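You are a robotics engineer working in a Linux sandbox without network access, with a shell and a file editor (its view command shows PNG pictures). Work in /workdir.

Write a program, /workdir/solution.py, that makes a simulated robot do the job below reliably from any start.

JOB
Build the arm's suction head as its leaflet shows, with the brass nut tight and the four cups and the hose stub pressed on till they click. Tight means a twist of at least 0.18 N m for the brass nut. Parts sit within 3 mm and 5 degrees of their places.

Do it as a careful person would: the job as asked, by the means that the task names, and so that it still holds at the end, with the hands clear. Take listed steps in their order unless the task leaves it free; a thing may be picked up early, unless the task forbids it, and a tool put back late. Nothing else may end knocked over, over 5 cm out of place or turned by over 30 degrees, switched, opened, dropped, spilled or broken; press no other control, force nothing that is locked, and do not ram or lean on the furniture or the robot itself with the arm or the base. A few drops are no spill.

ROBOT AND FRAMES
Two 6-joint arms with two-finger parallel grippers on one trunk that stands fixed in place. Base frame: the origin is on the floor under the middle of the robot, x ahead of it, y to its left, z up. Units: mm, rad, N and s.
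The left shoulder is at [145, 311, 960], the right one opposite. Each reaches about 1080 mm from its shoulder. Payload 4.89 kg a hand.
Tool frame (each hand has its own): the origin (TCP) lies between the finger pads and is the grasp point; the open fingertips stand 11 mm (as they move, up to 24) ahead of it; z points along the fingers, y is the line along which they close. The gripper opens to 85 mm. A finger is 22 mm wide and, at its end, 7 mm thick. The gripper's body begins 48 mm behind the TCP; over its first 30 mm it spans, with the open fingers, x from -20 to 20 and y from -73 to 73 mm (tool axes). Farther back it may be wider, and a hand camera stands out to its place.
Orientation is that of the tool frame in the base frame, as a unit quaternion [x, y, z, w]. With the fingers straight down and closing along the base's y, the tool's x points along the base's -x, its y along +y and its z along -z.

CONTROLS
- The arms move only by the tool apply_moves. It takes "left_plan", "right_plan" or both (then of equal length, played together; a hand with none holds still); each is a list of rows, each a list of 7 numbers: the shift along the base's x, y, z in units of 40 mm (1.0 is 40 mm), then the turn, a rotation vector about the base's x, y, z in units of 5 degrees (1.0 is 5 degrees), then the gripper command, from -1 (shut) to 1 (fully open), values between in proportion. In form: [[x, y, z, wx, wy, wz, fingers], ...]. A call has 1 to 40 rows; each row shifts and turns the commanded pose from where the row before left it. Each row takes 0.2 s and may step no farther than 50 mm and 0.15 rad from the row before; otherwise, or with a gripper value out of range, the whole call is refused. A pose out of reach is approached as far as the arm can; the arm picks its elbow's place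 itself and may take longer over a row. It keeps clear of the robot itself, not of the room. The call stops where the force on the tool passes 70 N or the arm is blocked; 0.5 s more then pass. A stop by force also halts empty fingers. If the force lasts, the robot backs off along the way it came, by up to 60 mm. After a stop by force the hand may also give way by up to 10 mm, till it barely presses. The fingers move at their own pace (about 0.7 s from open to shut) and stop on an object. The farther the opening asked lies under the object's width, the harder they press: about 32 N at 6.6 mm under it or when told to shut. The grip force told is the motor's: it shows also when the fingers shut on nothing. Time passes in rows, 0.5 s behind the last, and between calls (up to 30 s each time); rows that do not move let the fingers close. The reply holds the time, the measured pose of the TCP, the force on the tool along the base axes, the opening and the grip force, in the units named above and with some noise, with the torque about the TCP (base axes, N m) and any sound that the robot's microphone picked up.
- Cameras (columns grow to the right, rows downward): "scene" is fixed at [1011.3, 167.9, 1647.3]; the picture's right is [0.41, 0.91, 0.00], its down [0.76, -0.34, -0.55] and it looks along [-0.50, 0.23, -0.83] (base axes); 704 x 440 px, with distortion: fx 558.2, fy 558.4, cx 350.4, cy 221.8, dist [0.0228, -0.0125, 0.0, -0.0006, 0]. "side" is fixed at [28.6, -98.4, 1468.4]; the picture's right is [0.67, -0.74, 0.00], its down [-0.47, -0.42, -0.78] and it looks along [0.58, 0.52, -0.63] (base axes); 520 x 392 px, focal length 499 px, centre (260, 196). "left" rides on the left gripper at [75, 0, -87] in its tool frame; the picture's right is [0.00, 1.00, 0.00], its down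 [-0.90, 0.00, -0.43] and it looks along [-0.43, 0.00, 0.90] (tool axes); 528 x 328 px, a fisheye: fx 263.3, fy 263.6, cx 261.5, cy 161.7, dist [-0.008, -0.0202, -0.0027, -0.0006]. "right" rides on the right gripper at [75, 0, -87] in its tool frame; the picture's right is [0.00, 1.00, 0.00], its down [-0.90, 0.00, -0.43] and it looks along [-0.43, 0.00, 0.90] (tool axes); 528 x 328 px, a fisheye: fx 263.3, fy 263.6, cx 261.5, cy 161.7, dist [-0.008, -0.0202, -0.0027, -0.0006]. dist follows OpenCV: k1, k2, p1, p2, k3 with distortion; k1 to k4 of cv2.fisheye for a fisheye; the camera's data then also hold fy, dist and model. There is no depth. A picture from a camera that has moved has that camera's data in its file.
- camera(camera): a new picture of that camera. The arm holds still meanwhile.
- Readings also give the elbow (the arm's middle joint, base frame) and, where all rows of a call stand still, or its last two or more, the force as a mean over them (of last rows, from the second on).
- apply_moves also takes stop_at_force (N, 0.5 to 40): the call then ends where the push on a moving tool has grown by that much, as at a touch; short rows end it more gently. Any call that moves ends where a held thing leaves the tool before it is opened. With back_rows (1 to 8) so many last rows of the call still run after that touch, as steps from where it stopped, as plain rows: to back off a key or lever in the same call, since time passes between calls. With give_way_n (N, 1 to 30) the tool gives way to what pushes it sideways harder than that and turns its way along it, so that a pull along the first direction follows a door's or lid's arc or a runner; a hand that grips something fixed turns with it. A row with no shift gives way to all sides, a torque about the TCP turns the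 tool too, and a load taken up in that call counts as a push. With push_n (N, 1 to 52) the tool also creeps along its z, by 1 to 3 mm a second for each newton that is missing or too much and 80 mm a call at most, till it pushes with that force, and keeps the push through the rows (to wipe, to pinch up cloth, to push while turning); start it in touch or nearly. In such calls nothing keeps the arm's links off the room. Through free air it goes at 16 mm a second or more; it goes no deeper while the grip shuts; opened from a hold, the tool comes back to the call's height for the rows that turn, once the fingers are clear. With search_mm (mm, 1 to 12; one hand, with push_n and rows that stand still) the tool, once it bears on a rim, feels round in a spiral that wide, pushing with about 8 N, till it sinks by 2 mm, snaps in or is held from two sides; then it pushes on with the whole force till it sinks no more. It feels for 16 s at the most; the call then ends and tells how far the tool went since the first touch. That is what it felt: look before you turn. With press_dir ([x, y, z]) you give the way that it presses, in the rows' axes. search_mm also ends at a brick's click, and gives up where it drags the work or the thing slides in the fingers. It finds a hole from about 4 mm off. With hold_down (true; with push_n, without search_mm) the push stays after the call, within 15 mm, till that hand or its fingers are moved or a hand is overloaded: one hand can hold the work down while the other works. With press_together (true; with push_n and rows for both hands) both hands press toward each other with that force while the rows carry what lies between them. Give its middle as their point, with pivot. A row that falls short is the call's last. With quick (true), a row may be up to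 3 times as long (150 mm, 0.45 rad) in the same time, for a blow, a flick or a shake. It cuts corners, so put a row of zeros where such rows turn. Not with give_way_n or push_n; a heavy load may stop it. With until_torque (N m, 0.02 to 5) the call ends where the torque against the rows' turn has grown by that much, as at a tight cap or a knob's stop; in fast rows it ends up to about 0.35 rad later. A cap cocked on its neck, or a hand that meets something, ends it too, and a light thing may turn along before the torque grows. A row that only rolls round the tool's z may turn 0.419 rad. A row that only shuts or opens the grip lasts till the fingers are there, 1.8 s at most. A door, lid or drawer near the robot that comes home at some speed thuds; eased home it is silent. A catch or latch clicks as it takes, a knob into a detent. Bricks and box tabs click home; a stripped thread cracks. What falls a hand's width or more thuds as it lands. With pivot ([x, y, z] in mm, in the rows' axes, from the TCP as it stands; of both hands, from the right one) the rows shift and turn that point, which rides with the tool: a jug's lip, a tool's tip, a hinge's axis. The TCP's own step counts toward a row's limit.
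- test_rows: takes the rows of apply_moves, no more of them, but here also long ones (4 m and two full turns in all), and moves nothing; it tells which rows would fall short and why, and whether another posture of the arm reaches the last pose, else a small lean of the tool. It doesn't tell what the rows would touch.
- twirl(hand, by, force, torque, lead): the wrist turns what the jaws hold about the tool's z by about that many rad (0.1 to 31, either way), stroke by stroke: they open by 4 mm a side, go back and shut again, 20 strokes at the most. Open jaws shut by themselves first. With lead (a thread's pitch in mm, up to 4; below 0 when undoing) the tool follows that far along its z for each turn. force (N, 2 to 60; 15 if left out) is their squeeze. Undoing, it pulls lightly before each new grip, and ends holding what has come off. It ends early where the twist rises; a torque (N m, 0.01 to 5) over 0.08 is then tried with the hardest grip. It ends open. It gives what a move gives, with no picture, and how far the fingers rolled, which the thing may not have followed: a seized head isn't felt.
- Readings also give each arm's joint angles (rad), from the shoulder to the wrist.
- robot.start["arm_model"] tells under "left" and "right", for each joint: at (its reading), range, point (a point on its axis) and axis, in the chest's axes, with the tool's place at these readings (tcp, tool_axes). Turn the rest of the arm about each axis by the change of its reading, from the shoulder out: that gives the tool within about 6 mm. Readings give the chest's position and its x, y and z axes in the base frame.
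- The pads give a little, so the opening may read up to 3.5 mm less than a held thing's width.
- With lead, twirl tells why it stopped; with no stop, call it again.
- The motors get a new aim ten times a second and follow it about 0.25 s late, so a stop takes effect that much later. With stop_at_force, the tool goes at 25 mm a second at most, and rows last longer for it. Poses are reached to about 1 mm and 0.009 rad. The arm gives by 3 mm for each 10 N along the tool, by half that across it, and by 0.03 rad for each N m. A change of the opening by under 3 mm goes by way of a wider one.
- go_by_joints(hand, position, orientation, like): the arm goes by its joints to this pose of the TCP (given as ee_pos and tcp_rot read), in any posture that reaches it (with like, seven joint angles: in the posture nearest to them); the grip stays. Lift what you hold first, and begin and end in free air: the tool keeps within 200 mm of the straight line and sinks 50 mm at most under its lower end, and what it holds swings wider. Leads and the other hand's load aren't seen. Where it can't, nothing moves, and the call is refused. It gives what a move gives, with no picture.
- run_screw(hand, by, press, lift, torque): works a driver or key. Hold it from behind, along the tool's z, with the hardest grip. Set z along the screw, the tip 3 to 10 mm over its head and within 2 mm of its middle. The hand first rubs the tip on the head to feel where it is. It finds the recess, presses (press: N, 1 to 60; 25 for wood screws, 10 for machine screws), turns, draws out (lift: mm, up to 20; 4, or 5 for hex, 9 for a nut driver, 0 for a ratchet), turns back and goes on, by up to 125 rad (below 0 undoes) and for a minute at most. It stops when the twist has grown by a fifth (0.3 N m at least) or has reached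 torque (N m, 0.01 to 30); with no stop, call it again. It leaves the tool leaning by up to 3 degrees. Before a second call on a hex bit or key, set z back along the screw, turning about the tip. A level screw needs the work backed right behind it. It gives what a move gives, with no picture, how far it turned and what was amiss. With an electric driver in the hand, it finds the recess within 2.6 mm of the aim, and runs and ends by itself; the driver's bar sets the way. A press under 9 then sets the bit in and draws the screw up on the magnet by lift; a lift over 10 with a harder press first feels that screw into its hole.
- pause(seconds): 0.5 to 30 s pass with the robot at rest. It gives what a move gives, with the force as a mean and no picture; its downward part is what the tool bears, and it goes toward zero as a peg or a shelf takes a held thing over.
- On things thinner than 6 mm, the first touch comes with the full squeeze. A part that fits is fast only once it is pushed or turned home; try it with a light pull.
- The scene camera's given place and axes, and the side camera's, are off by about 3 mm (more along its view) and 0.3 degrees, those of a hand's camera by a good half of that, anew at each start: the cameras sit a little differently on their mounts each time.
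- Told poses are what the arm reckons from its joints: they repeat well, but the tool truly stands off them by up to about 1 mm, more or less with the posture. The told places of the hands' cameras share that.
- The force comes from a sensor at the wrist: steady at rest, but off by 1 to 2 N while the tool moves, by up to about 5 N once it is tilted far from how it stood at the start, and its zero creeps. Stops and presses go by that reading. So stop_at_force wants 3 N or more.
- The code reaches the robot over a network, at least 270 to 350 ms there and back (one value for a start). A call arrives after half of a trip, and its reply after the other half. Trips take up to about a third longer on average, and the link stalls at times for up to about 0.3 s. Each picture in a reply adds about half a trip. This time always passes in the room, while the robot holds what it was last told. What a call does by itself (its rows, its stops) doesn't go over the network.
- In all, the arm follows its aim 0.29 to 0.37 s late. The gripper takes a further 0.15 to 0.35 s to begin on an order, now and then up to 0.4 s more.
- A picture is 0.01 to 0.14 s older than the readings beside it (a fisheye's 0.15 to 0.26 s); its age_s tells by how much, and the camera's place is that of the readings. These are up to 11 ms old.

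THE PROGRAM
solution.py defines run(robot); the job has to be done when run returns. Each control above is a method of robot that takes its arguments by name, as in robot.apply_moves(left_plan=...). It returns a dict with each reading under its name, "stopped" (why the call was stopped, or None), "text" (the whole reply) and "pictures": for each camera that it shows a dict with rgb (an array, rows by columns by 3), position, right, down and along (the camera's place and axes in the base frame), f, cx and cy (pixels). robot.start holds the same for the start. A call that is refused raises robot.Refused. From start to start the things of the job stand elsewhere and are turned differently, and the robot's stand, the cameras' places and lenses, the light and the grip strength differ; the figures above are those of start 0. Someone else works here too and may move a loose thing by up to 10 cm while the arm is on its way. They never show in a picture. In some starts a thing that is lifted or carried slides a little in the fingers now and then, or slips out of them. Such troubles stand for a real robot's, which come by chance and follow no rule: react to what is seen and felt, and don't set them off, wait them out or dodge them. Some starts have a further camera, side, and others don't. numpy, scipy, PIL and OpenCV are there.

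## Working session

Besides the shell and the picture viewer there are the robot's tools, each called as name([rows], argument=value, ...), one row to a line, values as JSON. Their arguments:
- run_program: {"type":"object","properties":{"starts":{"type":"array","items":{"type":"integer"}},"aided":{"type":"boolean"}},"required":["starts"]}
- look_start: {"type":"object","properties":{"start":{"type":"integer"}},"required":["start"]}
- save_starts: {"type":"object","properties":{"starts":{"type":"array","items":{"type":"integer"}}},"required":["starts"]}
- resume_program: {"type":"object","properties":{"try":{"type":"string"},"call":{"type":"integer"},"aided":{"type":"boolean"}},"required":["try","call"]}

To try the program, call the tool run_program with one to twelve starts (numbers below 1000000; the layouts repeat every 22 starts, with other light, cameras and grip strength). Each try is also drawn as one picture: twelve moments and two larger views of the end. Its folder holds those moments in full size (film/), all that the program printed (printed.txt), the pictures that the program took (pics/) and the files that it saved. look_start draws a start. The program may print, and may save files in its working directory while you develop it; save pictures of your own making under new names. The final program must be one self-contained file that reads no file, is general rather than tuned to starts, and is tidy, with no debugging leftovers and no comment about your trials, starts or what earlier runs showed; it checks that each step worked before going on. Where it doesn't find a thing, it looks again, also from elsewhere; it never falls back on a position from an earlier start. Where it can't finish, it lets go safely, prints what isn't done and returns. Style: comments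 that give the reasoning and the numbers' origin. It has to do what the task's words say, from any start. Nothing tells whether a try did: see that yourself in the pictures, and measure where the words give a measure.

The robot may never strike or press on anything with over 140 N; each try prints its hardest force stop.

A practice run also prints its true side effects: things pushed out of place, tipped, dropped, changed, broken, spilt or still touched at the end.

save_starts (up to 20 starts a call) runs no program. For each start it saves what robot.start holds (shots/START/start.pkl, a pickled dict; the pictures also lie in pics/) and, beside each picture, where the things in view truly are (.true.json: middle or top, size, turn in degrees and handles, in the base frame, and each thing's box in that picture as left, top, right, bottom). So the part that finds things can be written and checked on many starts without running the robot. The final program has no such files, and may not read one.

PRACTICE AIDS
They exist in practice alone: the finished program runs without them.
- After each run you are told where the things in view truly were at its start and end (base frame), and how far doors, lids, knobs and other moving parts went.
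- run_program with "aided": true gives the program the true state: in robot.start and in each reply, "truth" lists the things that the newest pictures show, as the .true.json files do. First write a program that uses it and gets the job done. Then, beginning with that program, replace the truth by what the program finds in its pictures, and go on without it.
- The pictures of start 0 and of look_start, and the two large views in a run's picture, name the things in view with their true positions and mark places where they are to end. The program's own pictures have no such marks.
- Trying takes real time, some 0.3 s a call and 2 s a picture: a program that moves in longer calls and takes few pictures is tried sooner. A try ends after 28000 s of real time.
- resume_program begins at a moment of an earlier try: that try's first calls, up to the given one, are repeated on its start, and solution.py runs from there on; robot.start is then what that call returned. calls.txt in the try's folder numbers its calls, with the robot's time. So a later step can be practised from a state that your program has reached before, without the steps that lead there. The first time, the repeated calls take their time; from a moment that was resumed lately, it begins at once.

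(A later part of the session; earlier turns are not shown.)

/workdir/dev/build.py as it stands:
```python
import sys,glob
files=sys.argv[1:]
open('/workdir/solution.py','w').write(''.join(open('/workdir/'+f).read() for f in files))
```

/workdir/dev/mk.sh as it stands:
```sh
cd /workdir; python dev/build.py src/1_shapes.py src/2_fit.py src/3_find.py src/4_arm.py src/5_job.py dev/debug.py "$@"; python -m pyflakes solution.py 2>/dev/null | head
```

```bash
cd /workdir; sed -n 1,330p src/5_job.py
```

```text
# ---------------------------------------------------------------- the job

STEPS = [(BODY, None), (STUB, SPIGOT), *[(part, (0, 0)) for part in (IMPELLER, SEAL, FILTER, COVER, CROSS, LIGHT, NUT)],
         *[(CUP, pin) for pin in PINS]]
ALL_ROUND = np.radians(np.arange(0, 360, 7.5))
OVER_ALL = BENCH + 320
WORKING_REACH = 828.0
LEVEL = np.array([3, 3, 0.01, 1e-3, 1e-3, 0.1])
IN_PADS = np.array([5, 1, 4, 0.04, 0.15, 0.05])
SEATED = np.array([0.4, 0.4, 0.4, 0.01, 0.01, 0.1])
PITCH = 1.25
CROSS_LEAD = np.radians(1.5)


def grasp(thing, yaw, lean):
    """The tool pose for taking a thing. On an upright part a leaning hand pinches with the low corner of its pads."""
    part, rest, pose = thing.part, thing.rest, tool((0, 0, 0), yaw, lean)
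    if rest.tilt:
        pose = pose.shifted(thing.pose.out(rest.hold * UP) - pose.out([0, 0, tip_reach(rest.width) - 5]))
        return pose.shifted(max(BENCH + 2 - hand_shape(rest.width).lowest(pose), 0) * UP)
    pinch = thing.pose.p + part.tips * UP - part.aside * flat(yaw + np.pi / 2) - 3 * bool(lean) * flat(yaw)
    return pose.shifted(pinch - pose.out([-11 * bool(lean), 0, tip_reach(part.width)]))


class Load:
    """A part in a hand. held is its pose in the tool frame, taken the same at the moment of gripping."""

    def __init__(self, arm, thing, view):
        self.arm, self.thing, self.part, self.width = arm, thing, thing.part, thing.rest.width
        self.held = self.taken = view.tool.inverse() @ thing.pose
        self.lean, self.snapshot = lean_of(view.tool), Snapshot(view, self.part, thing.pose)
        fit = Fit([view], self.part, thing.pose, IN_PADS, reach=1, axes=view.tool.R)
        self.bias = fit.good * (view.tool.into(fit.pose.p) - self.held.p)

    @property
    def pose(self):
        return self.arm.pose @ self.held

    @property
    def there(self):
        return self.arm.opening > 0.4 * self.width

    def seen_in(self, view):
        return [(self.part, view.tool @ self.held)]

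    def check(self):
        if not self.there or abs(self.arm.opening - self.width) > 5:
            raise Trouble(f'the {self.part.name} is not in the fingers')

    def measure(self, view, others):
        """Sees how the part sits in the fingers now. Between flat pads it can slide down, aside and tip.
        False if it has moved and cannot be made out."""
        if not self.there:
            self.check()
        expected = view.tool @ self.held
        if self.snapshot.matches(view):
            fit = Fit([view], self.part, expected, LEVEL, others, reach=1.5)
            note('held', fit, (fit.pose.p - expected.p).round(2))
            if fit.good and fit.pose.near(expected, 0.8, 0.1):
                self.held = view.tool.inverse() @ fit.pose
            return True
        tip = tip_reach(self.width) * UP
        guesses = [view.tool @ Pose(tip + drop * UP, spin([0, tilt, 0])) @ self.taken.shifted(-tip)
                   for drop in (-12, -6, 0, 5, 10, 16) for tilt in np.radians([0, -9, 9, -20, 20, -32, 32, -45, 45])]
        fit = max((Fit([view], self.part, guess, IN_PADS, others, (9, 1), view.tool.R) for guess in guesses),
                  key=lambda f: f.weight)
        note('SLID', fit, (fit.pose.p - expected.p).round(2), self.bias.round(2))
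        if fit.good:
            self.held = (view.tool.inverse() @ fit.pose).shifted(-self.bias)
            self.snapshot = Snapshot(view, self.part, fit.pose)
        return fit.good


class Job:
    def __init__(self, robot):
        self.robot, self.bench, self.load = robot, Bench(), None
        self.builder, self.helper = Arm(robot, 'left'), Arm(robot, 'right')
        self.parked, self.at_head = set(), False

    # ---- getting about

    def best_pose(self, arm, poses, opening, but=None):
        """Of the tool poses in reach, the one with the most room round it and the least turning, as (room, pose)."""
        points = self.bench.obstacles(poses[0].p, but)
        close = points[np.linalg.norm(points - poses[0].p, axis=1) < 260]
        hand, palm = hand_shape(opening, CAMERA_CASE), Shape([*PALM, CAMERA_CASE])
        now, rated = sum(arm.posture(arm.pose)[:2]), [(-np.inf, -np.inf, None)]
        for pose in poses:
            heading, roll, slack, wrist = arm.posture(pose)
            if (abs(roll) < arm.LAST_JOINT - 0.1 and min(slack, arm.posture(pose.shifted(115 * UP))[2]) > 15
                    and not any(pose.near(failed.shifted((pose.p - failed.p) * UP), 40, 0.4) for failed in arm.beyond)):
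                tall = points[points[:, 2] > wrist[:, 2].min() - 80]
                room = min(hand.distance(pose.into(close)).min(initial=15), palm.lowest(pose) - BENCH - 3,
                           np.linalg.norm(tall[:, None] - wrist, axis=2).min(initial=wrist[:, 2].min() - BENCH) - 62)
                rated.append((room - 0.8 * abs(heading + roll - now) - 0.3 * roll ** 2, room, pose))
        return max(rated, key=lambda r: r[0])[1:]

    def safe_level(self, pose):
        """How high the tool has to be in this pose. A load is kept just over the loose parts, so that it cannot fall
        far, until it nears the body. 21 mm over that is more than it could slide in the fingers."""
        hang, standing = hand_shape(0, CAMERA_CASE).lowest(pose), self.bench.standing()
        clear = 21 + max([BENCH + BODY.height] + [p.p[2] + part.height for part, p in self.bench.head()])
        if self.load:
            part, at = self.load.part, pose @ self.load.held
            hang = min(hang, part.lowest(at))
            room = part.radius + 100 + 300 * (abs(lean_of(pose)) > 0.65)
            if all(np.hypot(*(p.p - at.p)[:2]) > room for other, p in standing if other is BODY):
                clear = BENCH + 14 + max([CUP.height] + [other.height for other, _ in standing if other is not BODY])
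        return clear + pose.p[2] - hang

    def travel(self, arm, goal):
        """To over a goal, rising wherever the way calls for it. A hand that leans far is set upright for the way."""
        for other in {self.builder, self.helper} - {arm} - self.parked:
            self.park(other)
        self.parked.discard(arm)

        def at(pose, level):
            return pose.shifted((level - pose.p[2]) * UP)

        start, level, way = arm.pose, arm.pose.p[2], []
        upright = [tool(pose.p, pose.yaw) for pose in (start, goal) if lean_of(pose) > 0.65 and goal is not start]
        high = max(level, self.safe_level(start))
        poses = arm.path(at(start, high), [at(pose, high) for pose in upright + [goal]], 25 if self.load else 45)
        for here, there in zip(poses, poses[1:]):
            needed = max(self.safe_level(here), self.safe_level(there), goal.p[2])
            if needed > level + 3:
                level = needed
                way.append(at(here, level))
            way.append(at(there, level))
        end = max(self.safe_level(goal), goal.p[2])
        arm.go(*way, *[at(goal, end)] * bool(level > end + 3), settle=2)

    def rise(self, arm):
        self.travel(arm, arm.pose)

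    def park(self, arm):
        """Beside the robot's own shoulder, above the leaflets' height."""
        p = np.array([380, 480 * arm.side, OVER_ALL])
        arm.go(arm.pose.shifted(max(OVER_ALL - arm.pose.p[2], 0) * UP), tool(p, arm.easy_yaw(p)))
        self.parked.add(arm)

    # ---- finding

    def wanted(self):
        return [part for part, _ in STEPS[len(self.bench.head()):]]

    def known(self, part):
        return [thing for thing in self.bench.loose if thing.part is part]

    def looks_round(self, arm, p):
        """Pictures of a place from three sides, from high enough to show a hand's width round it."""
        for roll in (0, 2, -2):
            yaw = arm.easy_yaw(p) + roll
            self.travel(arm, tool(p + 190 * UP - 30 * flat(yaw), yaw))
            yield arm.look()

    def scene(self):
        return View(self.robot.camera(camera='scene')['pictures']['scene'])

    def overviews(self):
        """Pictures of the whole bench: the scene camera's with the arms out of the way, then the hand's from high up."""
        arm, places = self.builder, self.bench.grid[self.bench.safe]
        for each in {self.builder, self.helper} - self.parked:
            self.park(each)
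        yield self.scene()
        for shift in ((0, 0), (-130, 130), (130, -130), (-130, -130), (130, 130)):
            p = np.append(places.mean(axis=0) + shift, OVER_ALL)
            self.travel(arm, tool(p, arm.easy_yaw(p)))
            yield arm.look()

    def search(self, part):
        """Looks over the whole bench again for a part, standing or fallen."""
        bench = self.bench
        bench.fallen.add(part)
        for view in self.overviews():
            for thing in bench.survey(view, self.wanted()):
                if thing.part is part and all(np.linalg.norm(thing.place - other.place) > 25 for other in bench.loose):
                    bench.loose.append(thing)
            if self.known(part):
                return
        raise Trouble(f'the {part.name} is nowhere to be seen')

    def grasp_ways(self, rest):
        """The ways to take a part that rests so, the best first, as (arm, lean in degrees, turns from its own yaw)."""
        builder, helper = self.builder, self.helper
        if rest.tilt:
            ways = [(-30, [0]), (-20, [0]), (-25, [-12, 12]), (50, [180]), (0, [0, 180]), (0, [-12, 12, 168, 192]),
                    (25, [0, 180]), (25, [-12, 12, 168, 192])]
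            any_way = np.radians([0, 90, 180, 270]) if rest.part is CROSS else ALL_ROUND
            return [(arm, lean, np.radians(turns) if rest.lying else any_way)
                    for lean, turns in ways for arm in (builder, helper)]
        ways = [(builder, 0), (builder, 15), (builder, 25), (helper, 0), (helper, 15), (helper, 25), (builder, 35), (helper, 35)]
        if rest.part is SEAL:
            ways = [(builder, 30), (helper, 30)]
        return [(arm, lean, ALL_ROUND) for arm, lean in ways]

    def rate_grasp(self, thing, arm, lean, turns):
        poses = [grasp(thing, thing.yaw + turn, np.radians(lean)) for turn in turns]
        return *self.best_pose(arm, poses, thing.rest.width + 16, thing), arm

    def plan_grasp(self, thing):
        """The arm and pose to take a thing with. The pose is None if it is out of reach."""
        plans = []
        for way in self.grasp_ways(thing.rest):
            plans.append(self.rate_grasp(thing, *way))
            if plans[-1][0] > (-3 if thing.brought and not thing.rest.tilt else 2):
                break
        room, pose, arm = max(plans, key=lambda plan: plan[0])
        note('plan', thing.part.name, arm.name, pose and np.degrees(lean_of(pose)), 'room', room, 'distance', arm.distance(thing.place))
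        return arm, pose

    def approach(self, part):
        """Brings a hand over the part and measures it there. Returns the thing, the arm and the pose to take it in."""
        bench = self.bench
        for _ in range(10):
            if not self.known(part):
                self.search(part)
            thing = min(self.known(part), key=lambda t: self.builder.distance(t.place) - 1000 * t.brought)
            arm, pose = self.plan_grasp(thing)
            before = Thing(thing.rest, thing.pose)
            if pose:
                arm.asked = thing.rest.width + 16
                self.travel(arm, pose)
            if pose and bench.recognise(arm.look(), thing):
                turn = wrap(thing.yaw - before.yaw) if thing.rest.tilt else 0
                pose = grasp(thing, pose.yaw + turn, lean_of(pose) if thing.rest.tilt or lean_of(pose) > 0.1 else 0)
                room, _ = self.best_pose(arm, [pose], arm.asked, thing)
                moved = np.linalg.norm(thing.place - before.place) + 50 * abs(turn)
                if thing.rest is before.rest and moved < (25 if room > 2 else 3):
                    return thing, arm, pose
            elif not pose or not any(bench.recognise(view, thing) for view in self.looks_round(arm, before.place)):
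                bench.loose.remove(thing)
                bench.mistaken.append((part, before.place))
        raise Trouble(f'the {part.name} could not be found')

    # ---- taking and setting down

    def take(self, thing, arm, pose):
        """Looks once more from just above the thing, then goes down on it by feel and grips it."""
        part, others = thing.part, self.bench.standing(thing)
        top = thing.pose.out(part.skin)[:, 2].max()
        arm.go(pose.shifted((top + 10 - hand_shape(thing.rest.width).lowest(pose)) * UP), settle=2)
        fit = locate(arm.look(), part, [thing.pose], others, 4)
        note('close', fit)
        if not fit.good:
            raise Trouble(f'the {part.name} is no longer where it was seen')
        goal = pose.p + fit.pose.out(part.middle) - thing.pose.out(part.middle)
        if arm.feel(goal - arm.pose.p, 5) and arm.pose.p[2] > goal[2] + 2:
            raise Trouble(f'the fingers met something on their way to the {part.name}')
        arm.grip(0)
        view = arm.look()
        thing.pose, = turned(fit.pose, [thing.rest.lying * wrap(pose.yaw - thing.yaw, np.pi)], thing.rest.hold * UP)
        gripped = Fit([view], part, thing.pose, others=others, reach=3)
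        note('gripped', gripped)
        thing.pose = gripped.pose if gripped.good else thing.pose
        self.bench.loose = [t for t in self.bench.loose if t is not thing]
        self.load = Load(arm, thing, view)
        self.load.check()

    def take_again(self, part, pose):
        """Takes hold of a part that is on the head but not home."""
        arm, thing = self.builder, Thing(part.upright, pose)
        arm.asked = part.width + part.play
        _, goal = self.best_pose(arm, [grasp(thing, yaw, np.radians(30) * (part is SEAL)) for yaw in ALL_ROUND], arm.asked)
        if goal is None:
            raise Trouble('the head is out of reach')
        self.travel(arm, goal)
        self.take(thing, arm, goal)

    def release(self):
        arm = self.load.arm
        arm.grip(self.load.width + self.load.part.play)
        self.load = None
        self.rise(arm)

    def set_down_leans(self):
        """Leans of the hand for setting the load down, the best first: such that it stands, or is well short of the
        tilt at which it would tip over; if it lay on its head, on its side; failing all that, as it was taken."""
        load = self.load
        x, _, z = load.held.R[:, 2]
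        upright = wrap(np.arctan2(x, -z) - 0.5) + 0.5
        tilts = [*load.part.tipping * np.array([0, 0.3, 0.6]), *np.radians([74, 82, 90] if load.thing.rest.tilt > 2 else [])]
        return [lean for lean in upright - np.sign(upright) * np.array(tilts) if -0.55 < lean < 1.35] + [load.lean]

    def plan_set_down(self):
        """The tool pose that puts the load on a free spot which the builder reaches well."""
        load, plans = self.load, []
        arm, part = load.arm, load.part
        farthest = 740 if load.thing.rest.tilt else WORKING_REACH - 25
        spots = self.bench.free_spots(part, load.pose.p, [(self.builder, farthest), (arm, 860)])
        roomy = [spot for spot in spots if self.rate_grasp(Thing(part.upright, Pose(spot)), *self.grasp_ways(part.upright)[0])[0] > 4]
        for lean, spot in product(self.set_down_leans(), roomy or spots):
            poses, around = [], self.bench.obstacles(spot)
            for pose in (tool((0, 0, 0), yaw, lean) for yaw in ALL_ROUND):
                at = pose @ load.held
                poses.append(pose.shifted(spot - [*at.out(part.middle)[:2], part.lowest(at)]))
            gaps = [part.distance((pose @ load.held).into(around)).min(initial=25) for pose in poses]
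            plans.append(self.best_pose(arm, [p for p, gap in zip(poses, gaps) if gap > max(gaps) - 3], load.width + 8))
            if plans[-1][0] > 4:
                break
        room, pose = max(plans, key=lambda plan: plan[0], default=(0, None))
        if pose is None:
            raise Trouble(f'there is no free spot for the {part.name}')
        note('set down', pose.p.round(), 'lean', np.degrees(lean_of(pose)), 'room', room)
        return pose

    def set_down(self):
        """Puts the load down by feel, upright if that can be done."""
        load = self.load
        arm, part = load.arm, load.part
        for _ in range(3):
            before = load.held
            self.travel(arm, self.plan_set_down())
            seen = load.measure(arm.look(), self.bench.standing())
            if load.held.near(before, 10, 0.08):
                break
        touched = arm.feel((BENCH - 10 - part.lowest(load.pose)) * UP, 5)
        height = min(part.lowest(load.pose), hand_shape(load.width).lowest(arm.pose)) - BENCH
        note('touched at', load.pose.p, 'height', height, 'tilt', np.degrees(load.pose.tilt))
        if not load.there:
            load.check()
        if not touched or height > (12 if seen else 25):
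            self.bench.shun(load.pose.p)
            raise Trouble(f'the {part.name} did not come down on bare bench')
        self.note_loose(load, brought=True)
        self.release()

    def note_loose(self, load, brought):
```

```bash
cd /workdir; sed -n 330,600p src/5_job.py; cat dev/debug.py dev/flip.py dev/t9.py dev/off.py
```

```text
    def note_loose(self, load, brought):
        """Notes where a load is let go of. Unless it stands well, it will be looked for lying as well."""
        place = load.pose.out(load.part.middle)[:2]
        self.bench.loose.append(Thing(load.part.upright, Pose.upright(*place, yaw=load.pose.yaw), brought))
        if not load.there or load.pose.tilt > 0.1:
            self.bench.fallen.add(load.part)

    def fetch(self, part):
        """Ends with the part in the builder's hand. One that it cannot take upright is first stood up or brought nearer."""
        for _ in range(6):
            thing, arm, pose = self.approach(part)
            self.take(thing, arm, pose)
            if arm is self.builder and not thing.rest.tilt and (lean_of(pose) < 0.1 or part is SEAL):
                return
            self.set_down()
        raise Trouble(f'the {part.name} could not be stood up within reach')

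    # ---- getting ready

    def get_ready(self):
        bench, view = self.bench, View(self.robot.start['pictures']['scene'])
        bench.loose = bench.survey(view, self.wanted())
        bench.map(view)
        bench.mark_safe()
        self.builder, self.helper = sorted((self.builder, self.helper), key=lambda arm: sum(
            12 * (arm.distance(t.place) > WORKING_REACH) if t.part is BODY else arm.distance(t.place) > 885
            for t in bench.loose))
        note('builder', self.builder.name, [(t.part.name[:4], *map(int, t.pose.p[:2])) for t in bench.loose])

    def place_body(self):
        for _ in range(3):
            thing, arm, pose = self.approach(BODY)
            self.bench.map(self.scene())
            if self.builder.distance(thing.place) < WORKING_REACH:
                self.bench.fit_on(BODY, self.calibrate(thing.pose))
                return self.bench.loose.remove(thing)
            self.take(thing, arm, pose)
            self.set_down()
        raise Trouble('the head body could not be brought within reach')

    def calibrate(self, body):
        """Finds how the builder's camera sits on its mount, from six pictures of the body. Returns the body's pose."""
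        arm, views = self.builder, []
        for roll, height, back in ((0, 140, 0), (0, 200, 0), (2, 140, 0), (2, 140, 55), (-2, 140, 55), (-2, 200, -20)):
            yaw = arm.easy_yaw(body.p) + roll
            self.travel(arm, tool(body.p + height * UP - back * flat(yaw), yaw))
            views.append(arm.look())
        fit = Fit(views, BODY, body, reach=10, calibrate=True)
        fit = Fit(views, BODY, fit.pose, reach=2, calibrate=True)
        note('calibrated', fit, fit.mount.round(4))
        if fit.share < 0.75:
            raise Trouble('the pictures of the head body do not agree')
        arm.mount = fit.mount
        return fit.pose

    # ---- building

    def see_head(self, view):
        """Measures the head in this picture and says so, or else goes to look for it from higher up."""
        if self.bench.follow_head(view, self.load.seen_in(view)):
            return True
        for view in self.looks_round(self.builder, self.bench.stacks[-1].pose.p):
            if self.bench.find_head(view, self.load.seen_in(view)):
                return False
        raise Trouble('the head is not to be seen')

    def seat(self, part, at):
        frame = self.bench.stacks[-1].pose
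        return Pose.upright(*frame.out([*at, 0])[:2], BENCH + part.seat, frame.yaw + CROSS_LEAD * (part is CROSS))

    def sight(self):
        """Measures the load and the head in one picture. False if the hand had to move off to find the head."""
        load, view = self.load, self.builder.look()
        if not (load.measure(view, self.bench.head()) and load.held.near(load.taken, 6, 0.06)):
            raise Trouble(f'the {load.part.name} has slid in the fingers')
        return self.see_head(view)

    def aim(self, at):
        """Brings the load over its seat, its foot a little above the shaft, pin or spigot."""
        load = self.load
        arm, part = load.arm, load.part
        turns = np.arange(part.fold) * 2 * np.pi / part.fold if part in (CROSS, LIGHT) else ALL_ROUND
        for _ in range(4):
            seat = self.seat(part, at)
            room, pose = self.best_pose(arm, [place @ load.held.inverse() for place in turned(seat, turns)], part.width + 8)
            note('room', room)
            if pose is None:
                raise Trouble('the head is out of reach')
            self.travel(arm, pose)
            if not self.sight():
                continue
            foot = self.seat(part, at).p + (part.mouth + 8 - part.seat) * UP
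            arm.go(arm.pose.shifted(foot - load.pose.p), step=25, settle=2)
            if not self.sight():
                continue
            seat = self.seat(part, at)
            shift = (seat.p - load.pose.p) * [1, 1, 0]
            turn = wrap(seat.yaw - load.pose.yaw, 2 * np.pi / part.fold) if part in (CROSS, LIGHT) else 0
            note('shift', shift.round(2), 'turn', np.degrees(turn), 'tilt', np.degrees(load.pose.tilt))
            if np.linalg.norm(shift) < 4 and load.pose.tilt < 0.05:
                return arm.go(load.pose.nudged([*shift, 0, 0, turn]) @ load.held.inverse())
        raise Trouble(f'the {part.name} could not be lined up')

    def gap(self):
        return self.load.pose.p[2] - BENCH - self.load.part.seat

    def lower(self, within):
        """Lets the load down until it is within so many mm of its seat."""
        arm = self.builder
        for attempt in range(4):
            if attempt == 2:
                arm.push(10, search_mm=3)
            arm.feel(-(self.gap() + 5) * UP)
            self.load.check()
            note('gap', self.gap())
            if self.gap() < within:
                return
        raise Trouble(f'the {self.load.part.name} sticks {self.gap():.0f} mm above its seat')

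    def snap_on(self):
        for force in (12, 18, 24):
            if not self.builder.clicked:
                self.builder.push(force)
                note('gap', self.gap())
        if not self.builder.clicked:
            raise Trouble(f'the {self.load.part.name} did not click')

    def regrip_nut(self, height, joint):
        arm = self.builder
        arm.grip(NUT.width + 9)
        arm.play(rows_along(arm.way([arm.pose.shifted((height - arm.pose.p[2]) * UP)], 45)) + arm.rolling(arm.last_joint - joint))
        arm.grip(0)
        self.load.check()

    def screw_on(self):
        """Runs the nut down in strokes of nearly a turn, until it resists close to its seat."""
        arm = self.builder
        home, left, flats = arm.pose.p[2] - self.gap(), self.gap(), []
        for _ in range(11):
            before = arm.last_joint
            resisted = arm.play(arm.rolling(before + arm.LAST_JOINT), push_n=8, until_torque=0.08)
            left -= PITCH * (before - arm.last_joint) / (2 * np.pi)
            flats.append(arm.opening)
            note('left', left)
            if resisted and left < 1.5:
                return self.tighten(home, min(flats))
            self.regrip_nut(home + max(left, 0), arm.LAST_JOINT)
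        raise Trouble('the brass nut does not run home')

    def tighten(self, home, flats):
        arm, proofs = self.builder, 0
        for attempt in range(5):
            joint = max(arm.last_joint, wrap(arm.last_joint, np.pi / 6) - np.pi / 2)
            for back in np.radians(np.arange(0, 33, 4)):
                self.regrip_nut(home, joint + back)
                if arm.opening < flats + 0.25:
                    break
            force = min(0.46 * arm.squeeze, 17)
            goal = np.clip(0.0155 * force + 0.04, 0.21, 0.28) if attempt < 2 else 0.205
            arm.push(force)
            growth = goal - np.clip(arm.twist - 0.02, 0, 0.08)
            resisted = arm.play(arm.rolling(0.32, 0.04), push_n=force, until_torque=growth)
            note('tighten', 'back', np.degrees(back), 'squeeze', arm.squeeze, 'goal', goal, growth, bool(resisted), 'sunk', home - arm.pose.p[2])
            proofs += bool(resisted) and arm.pose.p[2] > home - NUT.tips
            if proofs == 2:
                return
        if not proofs:
            raise Trouble('the brass nut does not get tight')

    def on_seat(self, part, at):
        """Looks for the part on its shaft, pin or spigot: on its seat, or else higher up. Returns its pose, or None."""
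        arm, bench = self.builder, self.bench
        best = None
        for view in chain([arm.look()], self.looks_round(arm, bench.stacks[-1].pose.p)):
            shaft = [(part, self.seat(part, at))]
            if bench.follow_head(view, shaft) or bench.find_head(view, shaft):
                place = self.seat(part, at)
                fits = [Fit([view], part, place.shifted(up * UP), SEATED, bench.head(), reach=1)
                        for up in np.arange(0, part.mouth - part.seat, 1.5)]
                highest = max(fits, key=lambda f: f.share * (f.count >= 20))
                note('placed', fits[0], (fits[0].pose.p - place.p).round(2), 'best', highest)
                if fits[0].count >= 20 and fits[0].share > max(0.42, highest.share - 0.3):
                    return Pose.upright(*place.p, fits[0].pose.yaw)
                if highest.good and (not best or highest.share > best.share):
                    best = highest
        return best and Pose.upright(*best.pose.p, best.pose.yaw)

    def mount(self, part, at):
        arm = self.builder
        pose = self.at_head and self.on_seat(part, at)
        if pose:
            self.bench.loose = [t for t in self.bench.loose if t.part is not part or not t.brought]
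            self.take_again(part, pose)
        else:
            self.at_head = arm.clicked = False
            self.fetch(part)
            self.at_head = True
            self.aim(at)
        self.lower({NUT: 9, SEAL: 6, STUB: 5, CUP: 5}.get(part, 3.5))
        yaw = self.load.pose.yaw
        try:
            if part is NUT:
                self.screw_on()
            elif part in (STUB, CUP):
                self.snap_on()
        finally:
            self.release()
        pose = self.on_seat(part, at)
        if not pose or pose.p[2] > BENCH + part.seat + 4:
            raise Trouble(f'the {part.name} is not down on its seat')
        self.bench.fit_on(part, Pose.upright(*self.seat(part, at).p, pose.yaw if part is CROSS else yaw))
        self.at_head = False

    def free_hand(self):
        """After a step that failed: what is still held goes back on the bench, and the hands go up."""
        for _ in range(3):
            if self.load and self.load.there:
                try:
                    self.rise(self.load.arm)
                    self.set_down()
                    self.at_head = False
                except Trouble as trouble:
                    print(f'Trying another spot: {trouble}.')
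        if self.load:
            self.note_loose(self.load, brought=True)
            self.release()
        for arm in {self.builder, self.helper} - self.parked:
            self.rise(arm)

    def build(self):
        """Takes the steps in turn. A step that fails is begun afresh, five times at the most."""
        self.get_ready()
        for part, at in STEPS:
            note('=====', part.name)
            for tries_left in range(5, -1, -1):
                try:
                    self.place_body() if part is BODY else self.mount(part, at)
                    break
                except Trouble as trouble:
                    if not tries_left:
                        raise
                    print(f'Trying again: {trouble}.')
                    self.free_hand()
                    self.bench.mistaken.clear()


def run(robot):
    job = Job(robot)
    try:
        job.build()
        print('The suction head is built.')
    except (Trouble, robot.Refused) as trouble:
        print(f'Giving up: {trouble}. Not done: {", ".join(part.name for part in job.wanted())}.')
    try:
        job.free_hand()
        job.park(job.builder)
    except (Trouble, robot.Refused) as trouble:
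        print(f'The hands could not be drawn back: {trouble}.')


import pickle, traceback
SHOTS, CALLS, LOG = [], [0], []
def note(*a):
    LOG.append('    ' + ' '.join(str(round(float(x), 2) if isinstance(x, (float, np.floating)) else x) for x in a))
_print = print
def print(*a):
    note('PRINT', *a); _print(*a)
Fit.__repr__ = lambda self: (f'{self.pose.p.round(2)} yaw {np.degrees(self.pose.yaw):.1f} tilt {np.degrees(self.pose.tilt):.1f} share {self.share:.2f}/{self.count}')
class Spy:
    def __init__(self, robot):
        self.robot, self.start, self.Refused = robot, robot.start, robot.Refused
    def apply_moves(self, **k):
        r = self.robot.apply_moves(**k); CALLS[0] += 1
        n = 'left' if 'left_plan' in k else 'right'
        extra = ' '.join(l.split('; the commanded')[0][:200] for l in r['text'].split('\n') if not l.startswith(('left', 'right', 'chest', 't:', 'truth')))
        o = {a: b for a, b in k.items() if 'plan' not in a}
        y = np.degrees(Pose(R=Rotation.from_quat(r[n + '_tcp_rot']).as_matrix()).yaw)
        LOG.append(f"#{CALLS[0]} t={r['t']:.0f} {n[0]} n={len(k[n + '_plan'])} {o or ''} p={r[n + '_ee_pos']} y={y:.0f} F={r[n + '_contact_force']} T={r[n+'_ft_torque'][2]} w={r[n + '_width']} {extra}")
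        return r
    def camera(self, camera):
        r = self.robot.camera(camera=camera); CALLS[0] += 1
        arm = {a.name: a for a in (JOB[0].builder, JOB[0].helper)}.get(camera)
        T = r.get('truth') or []
        T = T['things'] if isinstance(T, dict) else T
        SHOTS.append(dict(r['pictures'][camera], tag=f'#{CALLS[0]}', cam=camera, width=arm and arm.opening, mount=arm.mount if arm else np.zeros(6), truth=T))
        near = [f"{o['name']} {o['centre']} {o['yaw']} t{o['tilt']}" for o in T if arm and np.hypot(*(np.array(o['centre']) - arm.told.p)[:2]) < 32 and JOB[0].load and o['name'] == JOB[0].load.part.name]
        LOG.append(f'#{CALLS[0]} shot {len(SHOTS) - 1} {camera} {near or ""}')
        return r
JOB = []
_init = Job.__init__
def init(self, robot):
    JOB.append(self); _init(self, robot)
Job.__init__ = init
_run = run
def run(robot):
    try:
        _run(Spy(robot))
    except Exception:
        LOG.append(traceback.format_exc()); _print(LOG[-1])
    open('log.txt', 'w').write('\n'.join(LOG) + '\n')
    pickle.dump(SHOTS, open('shots.pkl', 'wb'))

PLANS = __PLANS__
def _truth(job, part, near):
    r = job.robot.camera(camera='scene'); T = SHOTS[-1]['truth'] + SHOTS[-2]['truth']
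    return min((o for o in T if o['name'] == part.name), key=lambda o: np.linalg.norm((o['centre'] - near)[:2]))
def tip_over(job, thing, lean2):
    part, arm = thing.part, job.builder
    if thing.rest.tilt:
        yaws = thing.yaw + np.pi + np.radians([0, 10, -10])
    else:
        hold = {STUB: 33, IMPELLER: 8, LIGHT: 5, CROSS: 14}.get(part, 15)
        thing.rest = Rest(part, 1e-4, {IMPELLER: 42}.get(part, part.width), hold); thing.rest.lying = False; thing.rest.pose = Pose(); yaws = ALL_ROUND
    arm.asked = thing.rest.width + 16
    room, pose = job.best_pose(arm, [grasp(thing, y, np.radians(-30)) for y in yaws], arm.asked, thing)
    if pose is None: raise Trouble('no flip grasp')
    job.travel(arm, pose); job.take(thing, arm, pose)
    job.set_down_leans = lambda: [np.radians(lean2), np.radians(lean2 - 6)]
    job.set_down(); del job.set_down_leans
    new = job.bench.loose[-1]
    for v in job.looks_round(arm, new.place):
        note('FALLEN', part.name, len(SHOTS) - 1)
    o = _truth(job, part, new.place); note('TRUTH', o); _print(part.name, o['centre'], o['tilt'], o['yaw'])
    return new
def _run(robot):
    job = Job(robot); job.get_ready(); job.place_body()
    key = min(PLANS, key=lambda k: np.linalg.norm(np.subtract(k, robot.start['left_ee_pos'] + robot.start['right_ee_pos'])))
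    P = {p.name[-4:]: p for p, _ in STEPS}
    for name, flips in PLANS[key]:
        part = P[name]; note('=====', part.name)
        try:
            thing, arm, pose = job.approach(part)
            if job.builder.distance(thing.place) > 780:
                job.take(thing, arm, pose); job.set_down(); thing, arm, pose = job.approach(part)
            for k in range(flips):
                if k:
                    thing, arm, pose = job.approach(part)
                thing = tip_over(job, thing, 76 if part in (LIGHT, CROSS) else 58)
            job.fetch(part); job.set_down()
            job.builder.look(); o = _truth(job, part, job.bench.loose[-1].place); _print('   after', o['centre'], o['tilt'])
            job.bench.loose[-1].brought = False
        except Trouble as t:
            print('FAILED', part.name, t); job.free_hand()
# offline: recognition of fallen parts in all pictures that show them from close
exec(open('/workdir/dev/off.py').read())
import glob,os
out=[]; note=lambda *a: out.append(a)
ims=[]
def crop(v,c,marks,label,h=44,k=4):
    c=np.int32(np.clip(c,h,np.array(v.rgb.shape[1::-1])-h))
    im=(255*(v.rgb[:,:,::-1]/255.)**0.7).astype(np.uint8)[c[1]-h:c[1]+h,c[0]-h:c[0]+h]
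    im=cv2.resize(im,None,fx=k,fy=k,interpolation=cv2.INTER_CUBIC)
    for part,pose,col in marks:
        for p in v.project(pose.out(visible_edges(v,part,pose,[])[:,:3])):
            cv2.circle(im,tuple(np.int32((p-np.array(c)+h+0.5)*k)),1,col,-1)
    cv2.putText(im,label,(3,14),0,0.45,(0,255,255),1); return im
for run in sorted(sum([glob.glob('/workdir/runs/'+a) for a in sys.argv[1].split(',')],[])):
    S=shots(os.path.basename(run)); done={}
    for i,s in enumerate(S):
        if s['cam']=='scene': continue
        for o in s['truth']:
            if o['name'] in PARTS and o['tilt']>20 and o['foot_top_z'][0]<742 and (len(sys.argv)<3 or sys.argv[2] in o['name']):
                v=mkview(s); part=PARTS[o['name']]; d=np.linalg.norm((v.tool.p-o['centre'])[:2]); key=(o['name'],tuple(o['centre']),o['tilt'])
                if d>90 or v.tool.p[2]<850 or done.get(key,0)>=int(os.environ.get('N',4)): continue
                done[key]=done.get(key,0)+1
                b=Bench(); b.fallen.add(part); th=Thing(part.upright,Pose.upright(o['centre'][0]+20,o['centre'][1]-15)); b.loose=[th]+[Thing(p.upright,q) for p,q in (tpose(x) for x in s['truth'] if x['name'] in PARTS and x is not o and x['foot_top_z'][0]<742)]
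                out.clear(); t0=time.time(); ok=b.recognise(v,th)
                _print(os.path.basename(run)[2:],i,part.name[-6:],o['tilt'],'->',ok and (round(np.degrees(th.rest.tilt)),(th.pose.out(part.middle)-o['centre']).round().tolist(),round(np.degrees(wrap(th.yaw-np.radians(o['yaw']))))),' '.join(f'{a[2]}:{a[3]:.2f},{a[4].share:.2f}/{a[4].count}' for a in out[:5]),'%.1fs'%(time.time()-t0))
                ims.append(crop(v,v.project(np.array(o['centre'])),[(part,th.pose,(0,0,255))]*ok,f'{run[-9:]} {i}'))
while len(ims)%5: ims.append(ims[0]*0)
cv2.imwrite('/workdir/dev/a.png',np.vstack([np.hstack(ims[i:i+5]) for i in range(0,len(ims),5)]))
import pickle,time,sys
exec(open('/workdir/solution.py').read())
note=lambda *a:_print('     ',*a)
PARTS={p.name:p for p in (BODY,STUB,IMPELLER,SEAL,FILTER,COVER,CROSS,LIGHT,NUT,CUP)}
def shots(run): return pickle.load(open(f'/workdir/runs/{run}/shots.pkl','rb'))
def mkview(s,mount=None):
    v=View(s,s['mount'] if mount is None else mount); v.tool=v.told@CAMERA.inverse(); v.hand=hand_shape(s['width'] or 0); v.hidden_by=[(v.hand,v.tool)]*(s['cam']!='scene'); return v
def tpose(o):
    part=PARTS[o['name']]; y=np.radians(o['yaw']); p=np.array(o['centre'][:2])-(13.5*flat(y)[:2] if part is BODY else 0)
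    return part,Pose.upright(*p,o['foot_top_z'][0],y)
def things(s): return [tpose(o) for o in s['truth'] if o['name'] in PARTS]
```

```bash
cd /workdir; sh dev/mk.sh; cp -r src src_v3; tail -3 solution.py
```

```text
        LOG.append(traceback.format_exc()); _print(LOG[-1])
    open('log.txt', 'w').write('\n'.join(LOG) + '\n')
    pickle.dump(SHOTS, open('shots.pkl', 'wb'))
```

run_program(starts=[1,3,4,5,6,8,13,18], aided=true)

```text
start 1: the program ran to its end; ended at 849 s after 426 calls; force stops 0; side effects: none; picture: runs/030_start1/film.png
truly, at the start (base frame, mm): head body middle [933.0, -125.0, 787.0], turned 46.0 degrees; impeller middle [472.0, -15.0, 754.0], turned -138.0 degrees; pleated filter middle [636.0, -233.0, 752.0], turned 82.0 degrees; seal ring middle [720.0, -184.0, 744.0], turned 146.0 degrees; filter cover middle [705.0, 21.0, 754.0], turned -109.0 degrees; nozzle cross middle [665.0, 166.0, 750.0], turned -157.0 degrees; light ring middle [757.0, -273.0, 745.0], turned 120.0 degrees; brass nut middle [819.0, -184.0, 747.0], turned 118.0 degrees; suction cup middle [569.0, 6.0, 754.0], turned -53.0 degrees; suction cup middle [808.0, -355.0, 754.0], turned 162.0 degrees; suction cup middle [759.0, -73.0, 754.0], turned -10.0 degrees; suction cup middle [539.0, -153.0, 754.0], turned -12.0 degrees; hose stub middle [860.0, -2.0, 764.0], turned -67.0 degrees; suction head leaflet middle [959.0, 160.0, 873.0], turned -45.0 degrees
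truly, at the end (base frame, mm): head body middle [634.0, -62.0, 787.0], turned 62.0 degrees; impeller middle [627.0, -74.0, 764.0], turned -120.0 degrees; pleated filter middle [628.0, -75.0, 790.0], turned 85.0 degrees; seal ring middle [628.0, -74.0, 774.0], turned 145.0 degrees; filter cover middle [628.0, -74.0, 792.0], turned -92.0 degrees; nozzle cross middle [628.0, -74.0, 816.0], turned 153.0 degrees; light ring middle [628.0, -73.0, 820.0], turned 152.0 degrees; brass nut middle [628.0, -74.0, 833.0], turned 134.0 degrees; suction cup middle [647.0, -35.0, 828.0], turned 27.0 degrees; suction cup middle [590.0, -54.0, 828.0], turned 108.0 degrees; suction cup middle [609.0, -112.0, 828.0], turned 22.0 degrees; suction cup middle [602.0, -16.0, 754.0], turned 66.0 degrees; hose stub middle [655.0, -23.0, 774.0], turned -102.0 degrees
Trying again: the suction cup did not click.
Trying again: the right arm falls short.
Trying another spot: the right arm falls short.
Trying again: the right arm falls short.
Trying another spot: the right arm falls short.
Trying again: the suction cup sticks 19 mm above its seat.
Trying again: the suction cup has slid in the fingers.
Trying again: the suction cup is no longer where it was seen.
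Trying again: the suction cup is no longer where it was seen.
Trying again: the suction cup is no longer where it was seen.
Trying again: the suction cup is no longer where it was seen.
Trying again: the suction cup is no longer where it was seen.
Giving up: the suction cup is no longer where it was seen. Not done: suction cup.

start 3: the program ran to its end; ended at 723 s after 372 calls; force stops 0; side effects: ctl sink red tipped; ctl sink red was pushed out of place; picture: runs/030_start3/film.png
truly, at the start (base frame, mm): head body middle [791.0, -62.0, 787.0], turned 22.0 degrees; impeller middle [734.0, 48.0, 754.0], turned 83.0 degrees; pleated filter middle [800.0, 147.0, 752.0], turned 30.0 degrees; seal ring middle [568.0, 85.0, 744.0], turned -131.0 degrees; filter cover middle [520.0, -15.0, 754.0], turned 86.0 degrees; nozzle cross middle [676.0, 222.0, 750.0], turned -158.0 degrees; light ring middle [994.0, -4.0, 745.0], turned -126.0 degrees; brass nut middle [770.0, -222.0, 747.0], turned -127.0 degrees; suction cup middle [663.0, 20.0, 754.0], turned 147.0 degrees; suction cup middle [626.0, 130.0, 754.0], turned -70.0 degrees; suction cup middle [647.0, -188.0, 754.0], turned 29.0 degrees; suction cup middle [943.0, -87.0, 754.0], turned 150.0 degrees; hose stub middle [884.0, -134.0, 764.0], turned -24.0 degrees; yellow heat sink middle [891.0, -258.0, 748.0], turned -45.0 degrees; blue driver module middle [932.0, -299.0, 751.0], turned -45.0 degrees; red heat sink middle [942.0, -207.0, 748.0], turned -45.0 degrees
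truly, at the end (base frame, mm): head body middle [794.0, -61.0, 787.0], turned 21.0 degrees; impeller middle [781.0, -66.0, 764.0], turned 66.0 degrees; pleated filter middle [781.0, -66.0, 790.0], turned 74.0 degrees; seal ring middle [781.0, -66.0, 774.0], turned 140.0 degrees; filter cover middle [781.0, -66.0, 792.0], turned 92.0 degrees; nozzle cross middle [781.0, -66.0, 816.0], turned -157.0 degrees; light ring middle [781.0, -67.0, 819.0], turned -37.0 degrees; brass nut middle [781.0, -66.0, 833.0], turned -109.0 degrees; suction cup middle [764.0, -27.0, 828.0], turned -112.0 degrees; suction cup middle [741.0, -83.0, 828.0], turned -161.0 degrees; suction cup middle [820.0, -50.0, 828.0], turned 92.0 degrees; suction cup middle [797.0, -106.0, 828.0], turned -157.0 degrees; hose stub middle [835.0, -45.0, 774.0], turned -68.0 degrees
Trying again: the hose stub is no longer where it was seen.
Trying again: the right arm was stopped in row 10 (right hand): the held thing left the tool; the commanded pose is now the measured one.
Trying again: the suction cup has slid in the fingers.
The suction head is built.

start 4: the program ran to its end; ended at 560 s after 290 calls; force stops 0; side effects: none; picture: runs/030_start4/film.png
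truly, at the start (base frame, mm): head body middle [705.0, -122.0, 787.0], turned -28.0 degrees; impeller middle [537.0, -139.0, 754.0], turned 116.0 degrees; pleated filter middle [869.0, -191.0, 752.0], turned 25.0 degrees; seal ring middle [478.0, -23.0, 744.0], turned -50.0 degrees; filter cover middle [681.0, 34.0, 754.0], turned -14.0 degrees; nozzle cross middle [541.0, 116.0, 750.0], turned -46.0 degrees; light ring middle [798.0, 17.0, 745.0], turned 63.0 degrees; brass nut middle [708.0, -320.0, 747.0], turned -100.0 degrees; suction cup middle [765.0, -268.0, 754.0], turned 109.0 degrees; suction cup middle [957.0, -132.0, 754.0], turned -139.0 degrees; suction cup middle [586.0, -24.0, 754.0], turned -129.0 degrees; suction cup middle [640.0, 147.0, 754.0], turned 136.0 degrees; hose stub middle [668.0, -271.0, 764.0], turned 1.0 degrees; suction head leaflet middle [889.0, 160.0, 873.0], turned -45.0 degrees
truly, at the end (base frame, mm): head body middle [707.0, -120.0, 787.0], turned -31.0 degrees; impeller middle [695.0, -113.0, 764.0], turned 124.0 degrees; pleated filter middle [695.0, -113.0, 790.0], turned 23.0 degrees; seal ring middle [696.0, -113.0, 774.0], turned -47.0 degrees; filter cover middle [696.0, -113.0, 792.0], turned -16.0 degrees; nozzle cross middle [696.0, -113.0, 816.0], turned -30.0 degrees; light ring middle [695.0, -113.0, 819.0], turned 60.0 degrees; brass nut middle [695.0, -113.0, 833.0], turned -76.0 degrees; suction cup middle [717.0, -76.0, 828.0], turned -163.0 degrees; suction cup middle [674.0, -150.0, 828.0], turned 41.0 degrees; suction cup middle [733.0, -135.0, 828.0], turned -107.0 degrees; suction cup middle [658.0, -92.0, 828.0], turned 45.0 degrees; hose stub middle [745.0, -143.0, 774.0], turned 30.0 degrees
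The suction head is built.

start 5: the program ran to its end; ended at 625 s after 328 calls; force stops 0; side effects: none; picture: runs/030_start5/film.png
truly, at the start (base frame, mm): head body middle [848.0, 12.0, 787.0], turned -86.0 degrees; impeller middle [775.0, 168.0, 754.0], turned -73.0 degrees; pleated filter middle [900.0, 121.0, 752.0], turned -128.0 degrees; seal ring middle [528.0, 167.0, 744.0], turned 26.0 degrees; filter cover middle [713.0, -56.0, 754.0], turned 96.0 degrees; nozzle cross middle [671.0, 295.0, 750.0], turned 40.0 degrees; light ring middle [611.0, -27.0, 745.0], turned 83.0 degrees; brass nut middle [892.0, -97.0, 747.0], turned -59.0 degrees; suction cup middle [793.0, -97.0, 754.0], turned -94.0 degrees; suction cup middle [629.0, 59.0, 754.0], turned -153.0 degrees; suction cup middle [624.0, 166.0, 754.0], turned -32.0 degrees; suction cup middle [808.0, 232.0, 754.0], turned 13.0 degrees; hose stub middle [967.0, -17.0, 764.0], turned 135.0 degrees; suction head leaflet middle [959.0, 302.0, 873.0], turned -45.0 degrees; yellow heat sink middle [891.0, -187.0, 748.0], turned -45.0 degrees
truly, at the end (base frame, mm): head body middle [749.0, 40.0, 787.0], turned -151.0 degrees; impeller middle [761.0, 46.0, 764.0], turned -66.0 degrees; pleated filter middle [761.0, 46.0, 790.0], turned -143.0 degrees; seal ring middle [761.0, 47.0, 774.0], turned 22.0 degrees; filter cover middle [760.0, 46.0, 792.0], turned 87.0 degrees; nozzle cross middle [760.0, 47.0, 816.0], turned 30.0 degrees; light ring middle [760.0, 47.0, 819.0], turned 31.0 degrees; brass nut middle [760.0, 46.0, 833.0], turned -109.0 degrees; suction cup middle [797.0, 68.0, 828.0], turned -115.0 degrees; suction cup middle [723.0, 25.0, 828.0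], turned -63.0 degrees; suction cup middle [738.0, 84.0, 828.0], turned -32.0 degrees; suction cup middle [782.0, 9.0, 828.0], turned -76.0 degrees; hose stub middle [710.0, 18.0, 774.0], turned -143.0 degrees
The suction head is built.

start 6: the program ran to its end; ended at 625 s after 338 calls; force stops 0; side effects: none; picture: runs/030_start6/film.png
truly, at the start (base frame, mm): head body middle [825.0, -64.0, 787.0], turned -45.0 degrees; impeller middle [876.0, -253.0, 754.0], turned -18.0 degrees; pleated filter middle [971.0, -39.0, 752.0], turned 178.0 degrees; seal ring middle [527.0, -101.0, 744.0], turned 130.0 degrees; filter cover middle [708.0, -24.0, 754.0], turned 111.0 degrees; nozzle cross middle [763.0, 133.0, 750.0], turned -42.0 degrees; light ring middle [786.0, -178.0, 745.0], turned -135.0 degrees; brass nut middle [607.0, -154.0, 747.0], turned -88.0 degrees; suction cup middle [949.0, -110.0, 754.0], turned 141.0 degrees; suction cup middle [628.0, 14.0, 754.0], turned -95.0 degrees; suction cup middle [889.0, 35.0, 754.0], turned 132.0 degrees; suction cup middle [852.0, 79.0, 754.0], turned -6.0 degrees; hose stub middle [907.0, -179.0, 764.0], turned 159.0 degrees; yellow heat sink middle [926.0, -293.0, 748.0], turned -45.0 degrees
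truly, at the end (base frame, mm): head body middle [701.0, -147.0, 787.0], turned -65.0 degrees; impeller middle [695.0, -134.0, 764.0], turned -23.0 degrees; pleated filter middle [696.0, -134.0, 790.0], turned -110.0 degrees; seal ring middle [696.0, -135.0, 774.0], turned 130.0 degrees; filter cover middle [695.0, -134.0, 792.0], turned 114.0 degrees; nozzle cross middle [696.0, -134.0, 816.0], turned 27.0 degrees; light ring middle [696.0, -134.0, 819.0], turned -153.0 degrees; brass nut middle [696.0, -134.0, 833.0], turned -66.0 degrees; suction cup middle [677.0, -96.0, 828.0], turned -155.0 degrees; suction cup middle [716.0, -172.0, 828.0], turned -112.0 degrees; suction cup middle [658.0, -154.0, 828.0], turned -73.0 degrees; suction cup middle [734.0, -115.0, 828.0], turned 149.0 degrees; hose stub middle [720.0, -187.0, 774.0], turned 161.0 degrees
The suction head is built.

start 8: the program ran to its end; ended at 519 s after 275 calls; force stops 0; side effects: none; picture: runs/030_start8/film.png
truly, at the start (base frame, mm): head body middle [631.0, -285.0, 787.0], turned -87.0 degrees; impeller middle [731.0, -418.0, 754.0], turned -52.0 degrees; pleated filter middle [657.0, -39.0, 752.0], turned -87.0 degrees; seal ring middle [450.0, -63.0, 744.0], turned -145.0 degrees; filter cover middle [550.0, -5.0, 754.0], turned 117.0 degrees; nozzle cross middle [637.0, 85.0, 750.0], turned -43.0 degrees; light ring middle [854.0, -110.0, 745.0], turned 148.0 degrees; brass nut middle [786.0, -134.0, 747.0], turned 36.0 degrees; suction cup middle [721.0, -85.0, 754.0], turned -112.0 degrees; suction cup middle [593.0, -119.0, 754.0], turned -139.0 degrees; suction cup middle [644.0, -125.0, 754.0], turned 119.0 degrees; suction cup middle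 [469.0, -250.0, 754.0], turned 93.0 degrees; hose stub middle [955.0, -198.0, 764.0], turned 109.0 degrees; suction head leaflet middle [840.0, 136.0, 873.0], turned -48.0 degrees
truly, at the end (base frame, mm): head body middle [632.0, -281.0, 787.0], turned -92.0 degrees; impeller middle [632.0, -268.0, 764.0], turned -75.0 degrees; pleated filter middle [632.0, -268.0, 790.0], turned -89.0 degrees; seal ring middle [632.0, -268.0, 774.0], turned -164.0 degrees; filter cover middle [632.0, -267.0, 792.0], turned 115.0 degrees; nozzle cross middle [632.0, -268.0, 816.0], turned 0.0 degrees; light ring middle [632.0, -269.0, 819.0], turned 179.0 degrees; brass nut middle [632.0, -268.0, 833.0], turned 46.0 degrees; suction cup middle [589.0, -268.0, 828.0], turned -51.0 degrees; suction cup middle [675.0, -269.0, 828.0], turned -95.0 degrees; suction cup middle [632.0, -225.0, 829.0], turned 29.0 degrees; suction cup middle [632.0, -311.0, 828.0], turned 65.0 degrees; hose stub middle [630.0, -326.0, 774.0], turned 139.0 degrees
The suction head is built.

start 13: the program ran to its end; ended at 827 s after 430 calls; force stops 0; side effects: none; picture: runs/030_start13/film.png
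truly, at the start (base frame, mm): head body middle [751.0, -62.0, 787.0], turned -30.0 degrees; impeller middle [683.0, 35.0, 754.0], turned -61.0 degrees; pleated filter middle [632.0, -117.0, 752.0], turned 38.0 degrees; seal ring middle [573.0, 178.0, 744.0], turned 125.0 degrees; filter cover middle [793.0, 155.0, 754.0], turned -73.0 degrees; nozzle cross middle [683.0, 243.0, 750.0], turned -71.0 degrees; light ring middle [881.0, 40.0, 745.0], turned 70.0 degrees; brass nut middle [787.0, -177.0, 747.0], turned 143.0 degrees; suction cup middle [846.0, -23.0, 754.0], turned -82.0 degrees; suction cup middle [666.0, -201.0, 754.0], turned 58.0 degrees; suction cup middle [946.0, 69.0, 754.0], turned 162.0 degrees; suction cup middle [938.0, -105.0, 754.0], turned -21.0 degrees; hose stub middle [747.0, -263.0, 764.0], turned 67.0 degrees; suction head leaflet middle [971.0, 236.0, 873.0], turned -45.0 degrees
truly, at the end (base frame, mm): head body middle [599.0, 61.0, 787.0], turned -55.0 degrees; impeller middle [592.0, 72.0, 764.0], turned -84.0 degrees; pleated filter middle [592.0, 72.0, 790.0], turned 35.0 degrees; seal ring middle [592.0, 72.0, 774.0], turned 150.0 degrees; filter cover middle [592.0, 73.0, 792.0], turned -76.0 degrees; nozzle cross middle [592.0, 72.0, 816.0], turned -129.0 degrees; light ring middle [593.0, 73.0, 819.0], turned 19.0 degrees; brass nut middle [592.0, 72.0, 833.0], turned -64.0 degrees; suction cup middle [846.0, -23.0, 754.0], turned -82.0 degrees; suction cup middle [666.0, -201.0, 754.0], turned 58.0 degrees; suction cup middle [946.0, 69.0, 754.0], turned 162.0 degrees; suction cup middle [938.0, -105.0, 754.0], turned -21.0 degrees; hose stub middle [625.0, 25.0, 774.0], turned 176.0 degrees
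Trying again: the seal ring has slid in the fingers.
Trying again: the left arm was stopped in row 8 (left hand): the held thing left the tool; the commanded pose is now the measured one.
Trying again: the brass nut does not get tight.
Trying again: the brass nut does not get tight.
Trying again: the brass nut does not get tight.
Trying again: the brass nut does not get tight.
Giving up: the brass nut does not get tight. Not done: brass nut, suction cup, suction cup, suction cup, suction cup.

start 18: the program ran to its end; ended at 645 s after 337 calls; force stops 0; side effects: none; picture: runs/030_start18/film.png
truly, at the start (base frame, mm): head body middle [735.0, -51.0, 787.0], turned -56.0 degrees; impeller middle [596.0, -75.0, 754.0], turned 104.0 degrees; pleated filter middle [877.0, -45.0, 752.0], turned 20.0 degrees; seal ring middle [528.0, 114.0, 744.0], turned 148.0 degrees; filter cover middle [782.0, 142.0, 754.0], turned 148.0 degrees; nozzle cross middle [715.0, 307.0, 750.0], turned -45.0 degrees; light ring middle [881.0, 72.0, 745.0], turned -29.0 degrees; brass nut middle [919.0, -124.0, 747.0], turned -65.0 degrees; suction cup middle [878.0, 179.0, 754.0], turned 70.0 degrees; suction cup middle [754.0, -197.0, 754.0], turned 59.0 degrees; suction cup middle [707.0, 194.0, 754.0], turned 96.0 degrees; suction cup middle [829.0, -98.0, 754.0], turned -68.0 degrees; hose stub middle [954.0, 52.0, 764.0], turned -56.0 degrees
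truly, at the end (base frame, mm): head body middle [731.0, -53.0, 787.0], turned -95.0 degrees; impeller middle [732.0, -39.0, 764.0], turned 76.0 degrees; pleated filter middle [732.0, -39.0, 790.0], turned 63.0 degrees; seal ring middle [732.0, -39.0, 774.0], turned -150.0 degrees; filter cover middle [732.0, -39.0, 792.0], turned 112.0 degrees; nozzle cross middle [732.0, -40.0, 816.0], turned -94.0 degrees; light ring middle [732.0, -39.0, 819.0], turned -94.0 degrees; brass nut middle [732.0, -39.0, 833.0], turned 1.0 degrees; suction cup middle [689.0, -37.0, 828.0], turned -1.0 degrees; suction cup middle [774.0, -42.0, 828.0], turned -19.0 degrees; suction cup middle [734.0, 3.0, 828.0], turned 116.0 degrees; suction cup middle [729.0, -83.0, 828.0], turned -95.0 degrees; hose stub middle [727.0, -97.0, 774.0], turned -9.0 degrees
Trying again: the right arm was stopped in row 12 (right hand): the held thing left the tool; the commanded pose is now the measured one.
The suction head is built.
```

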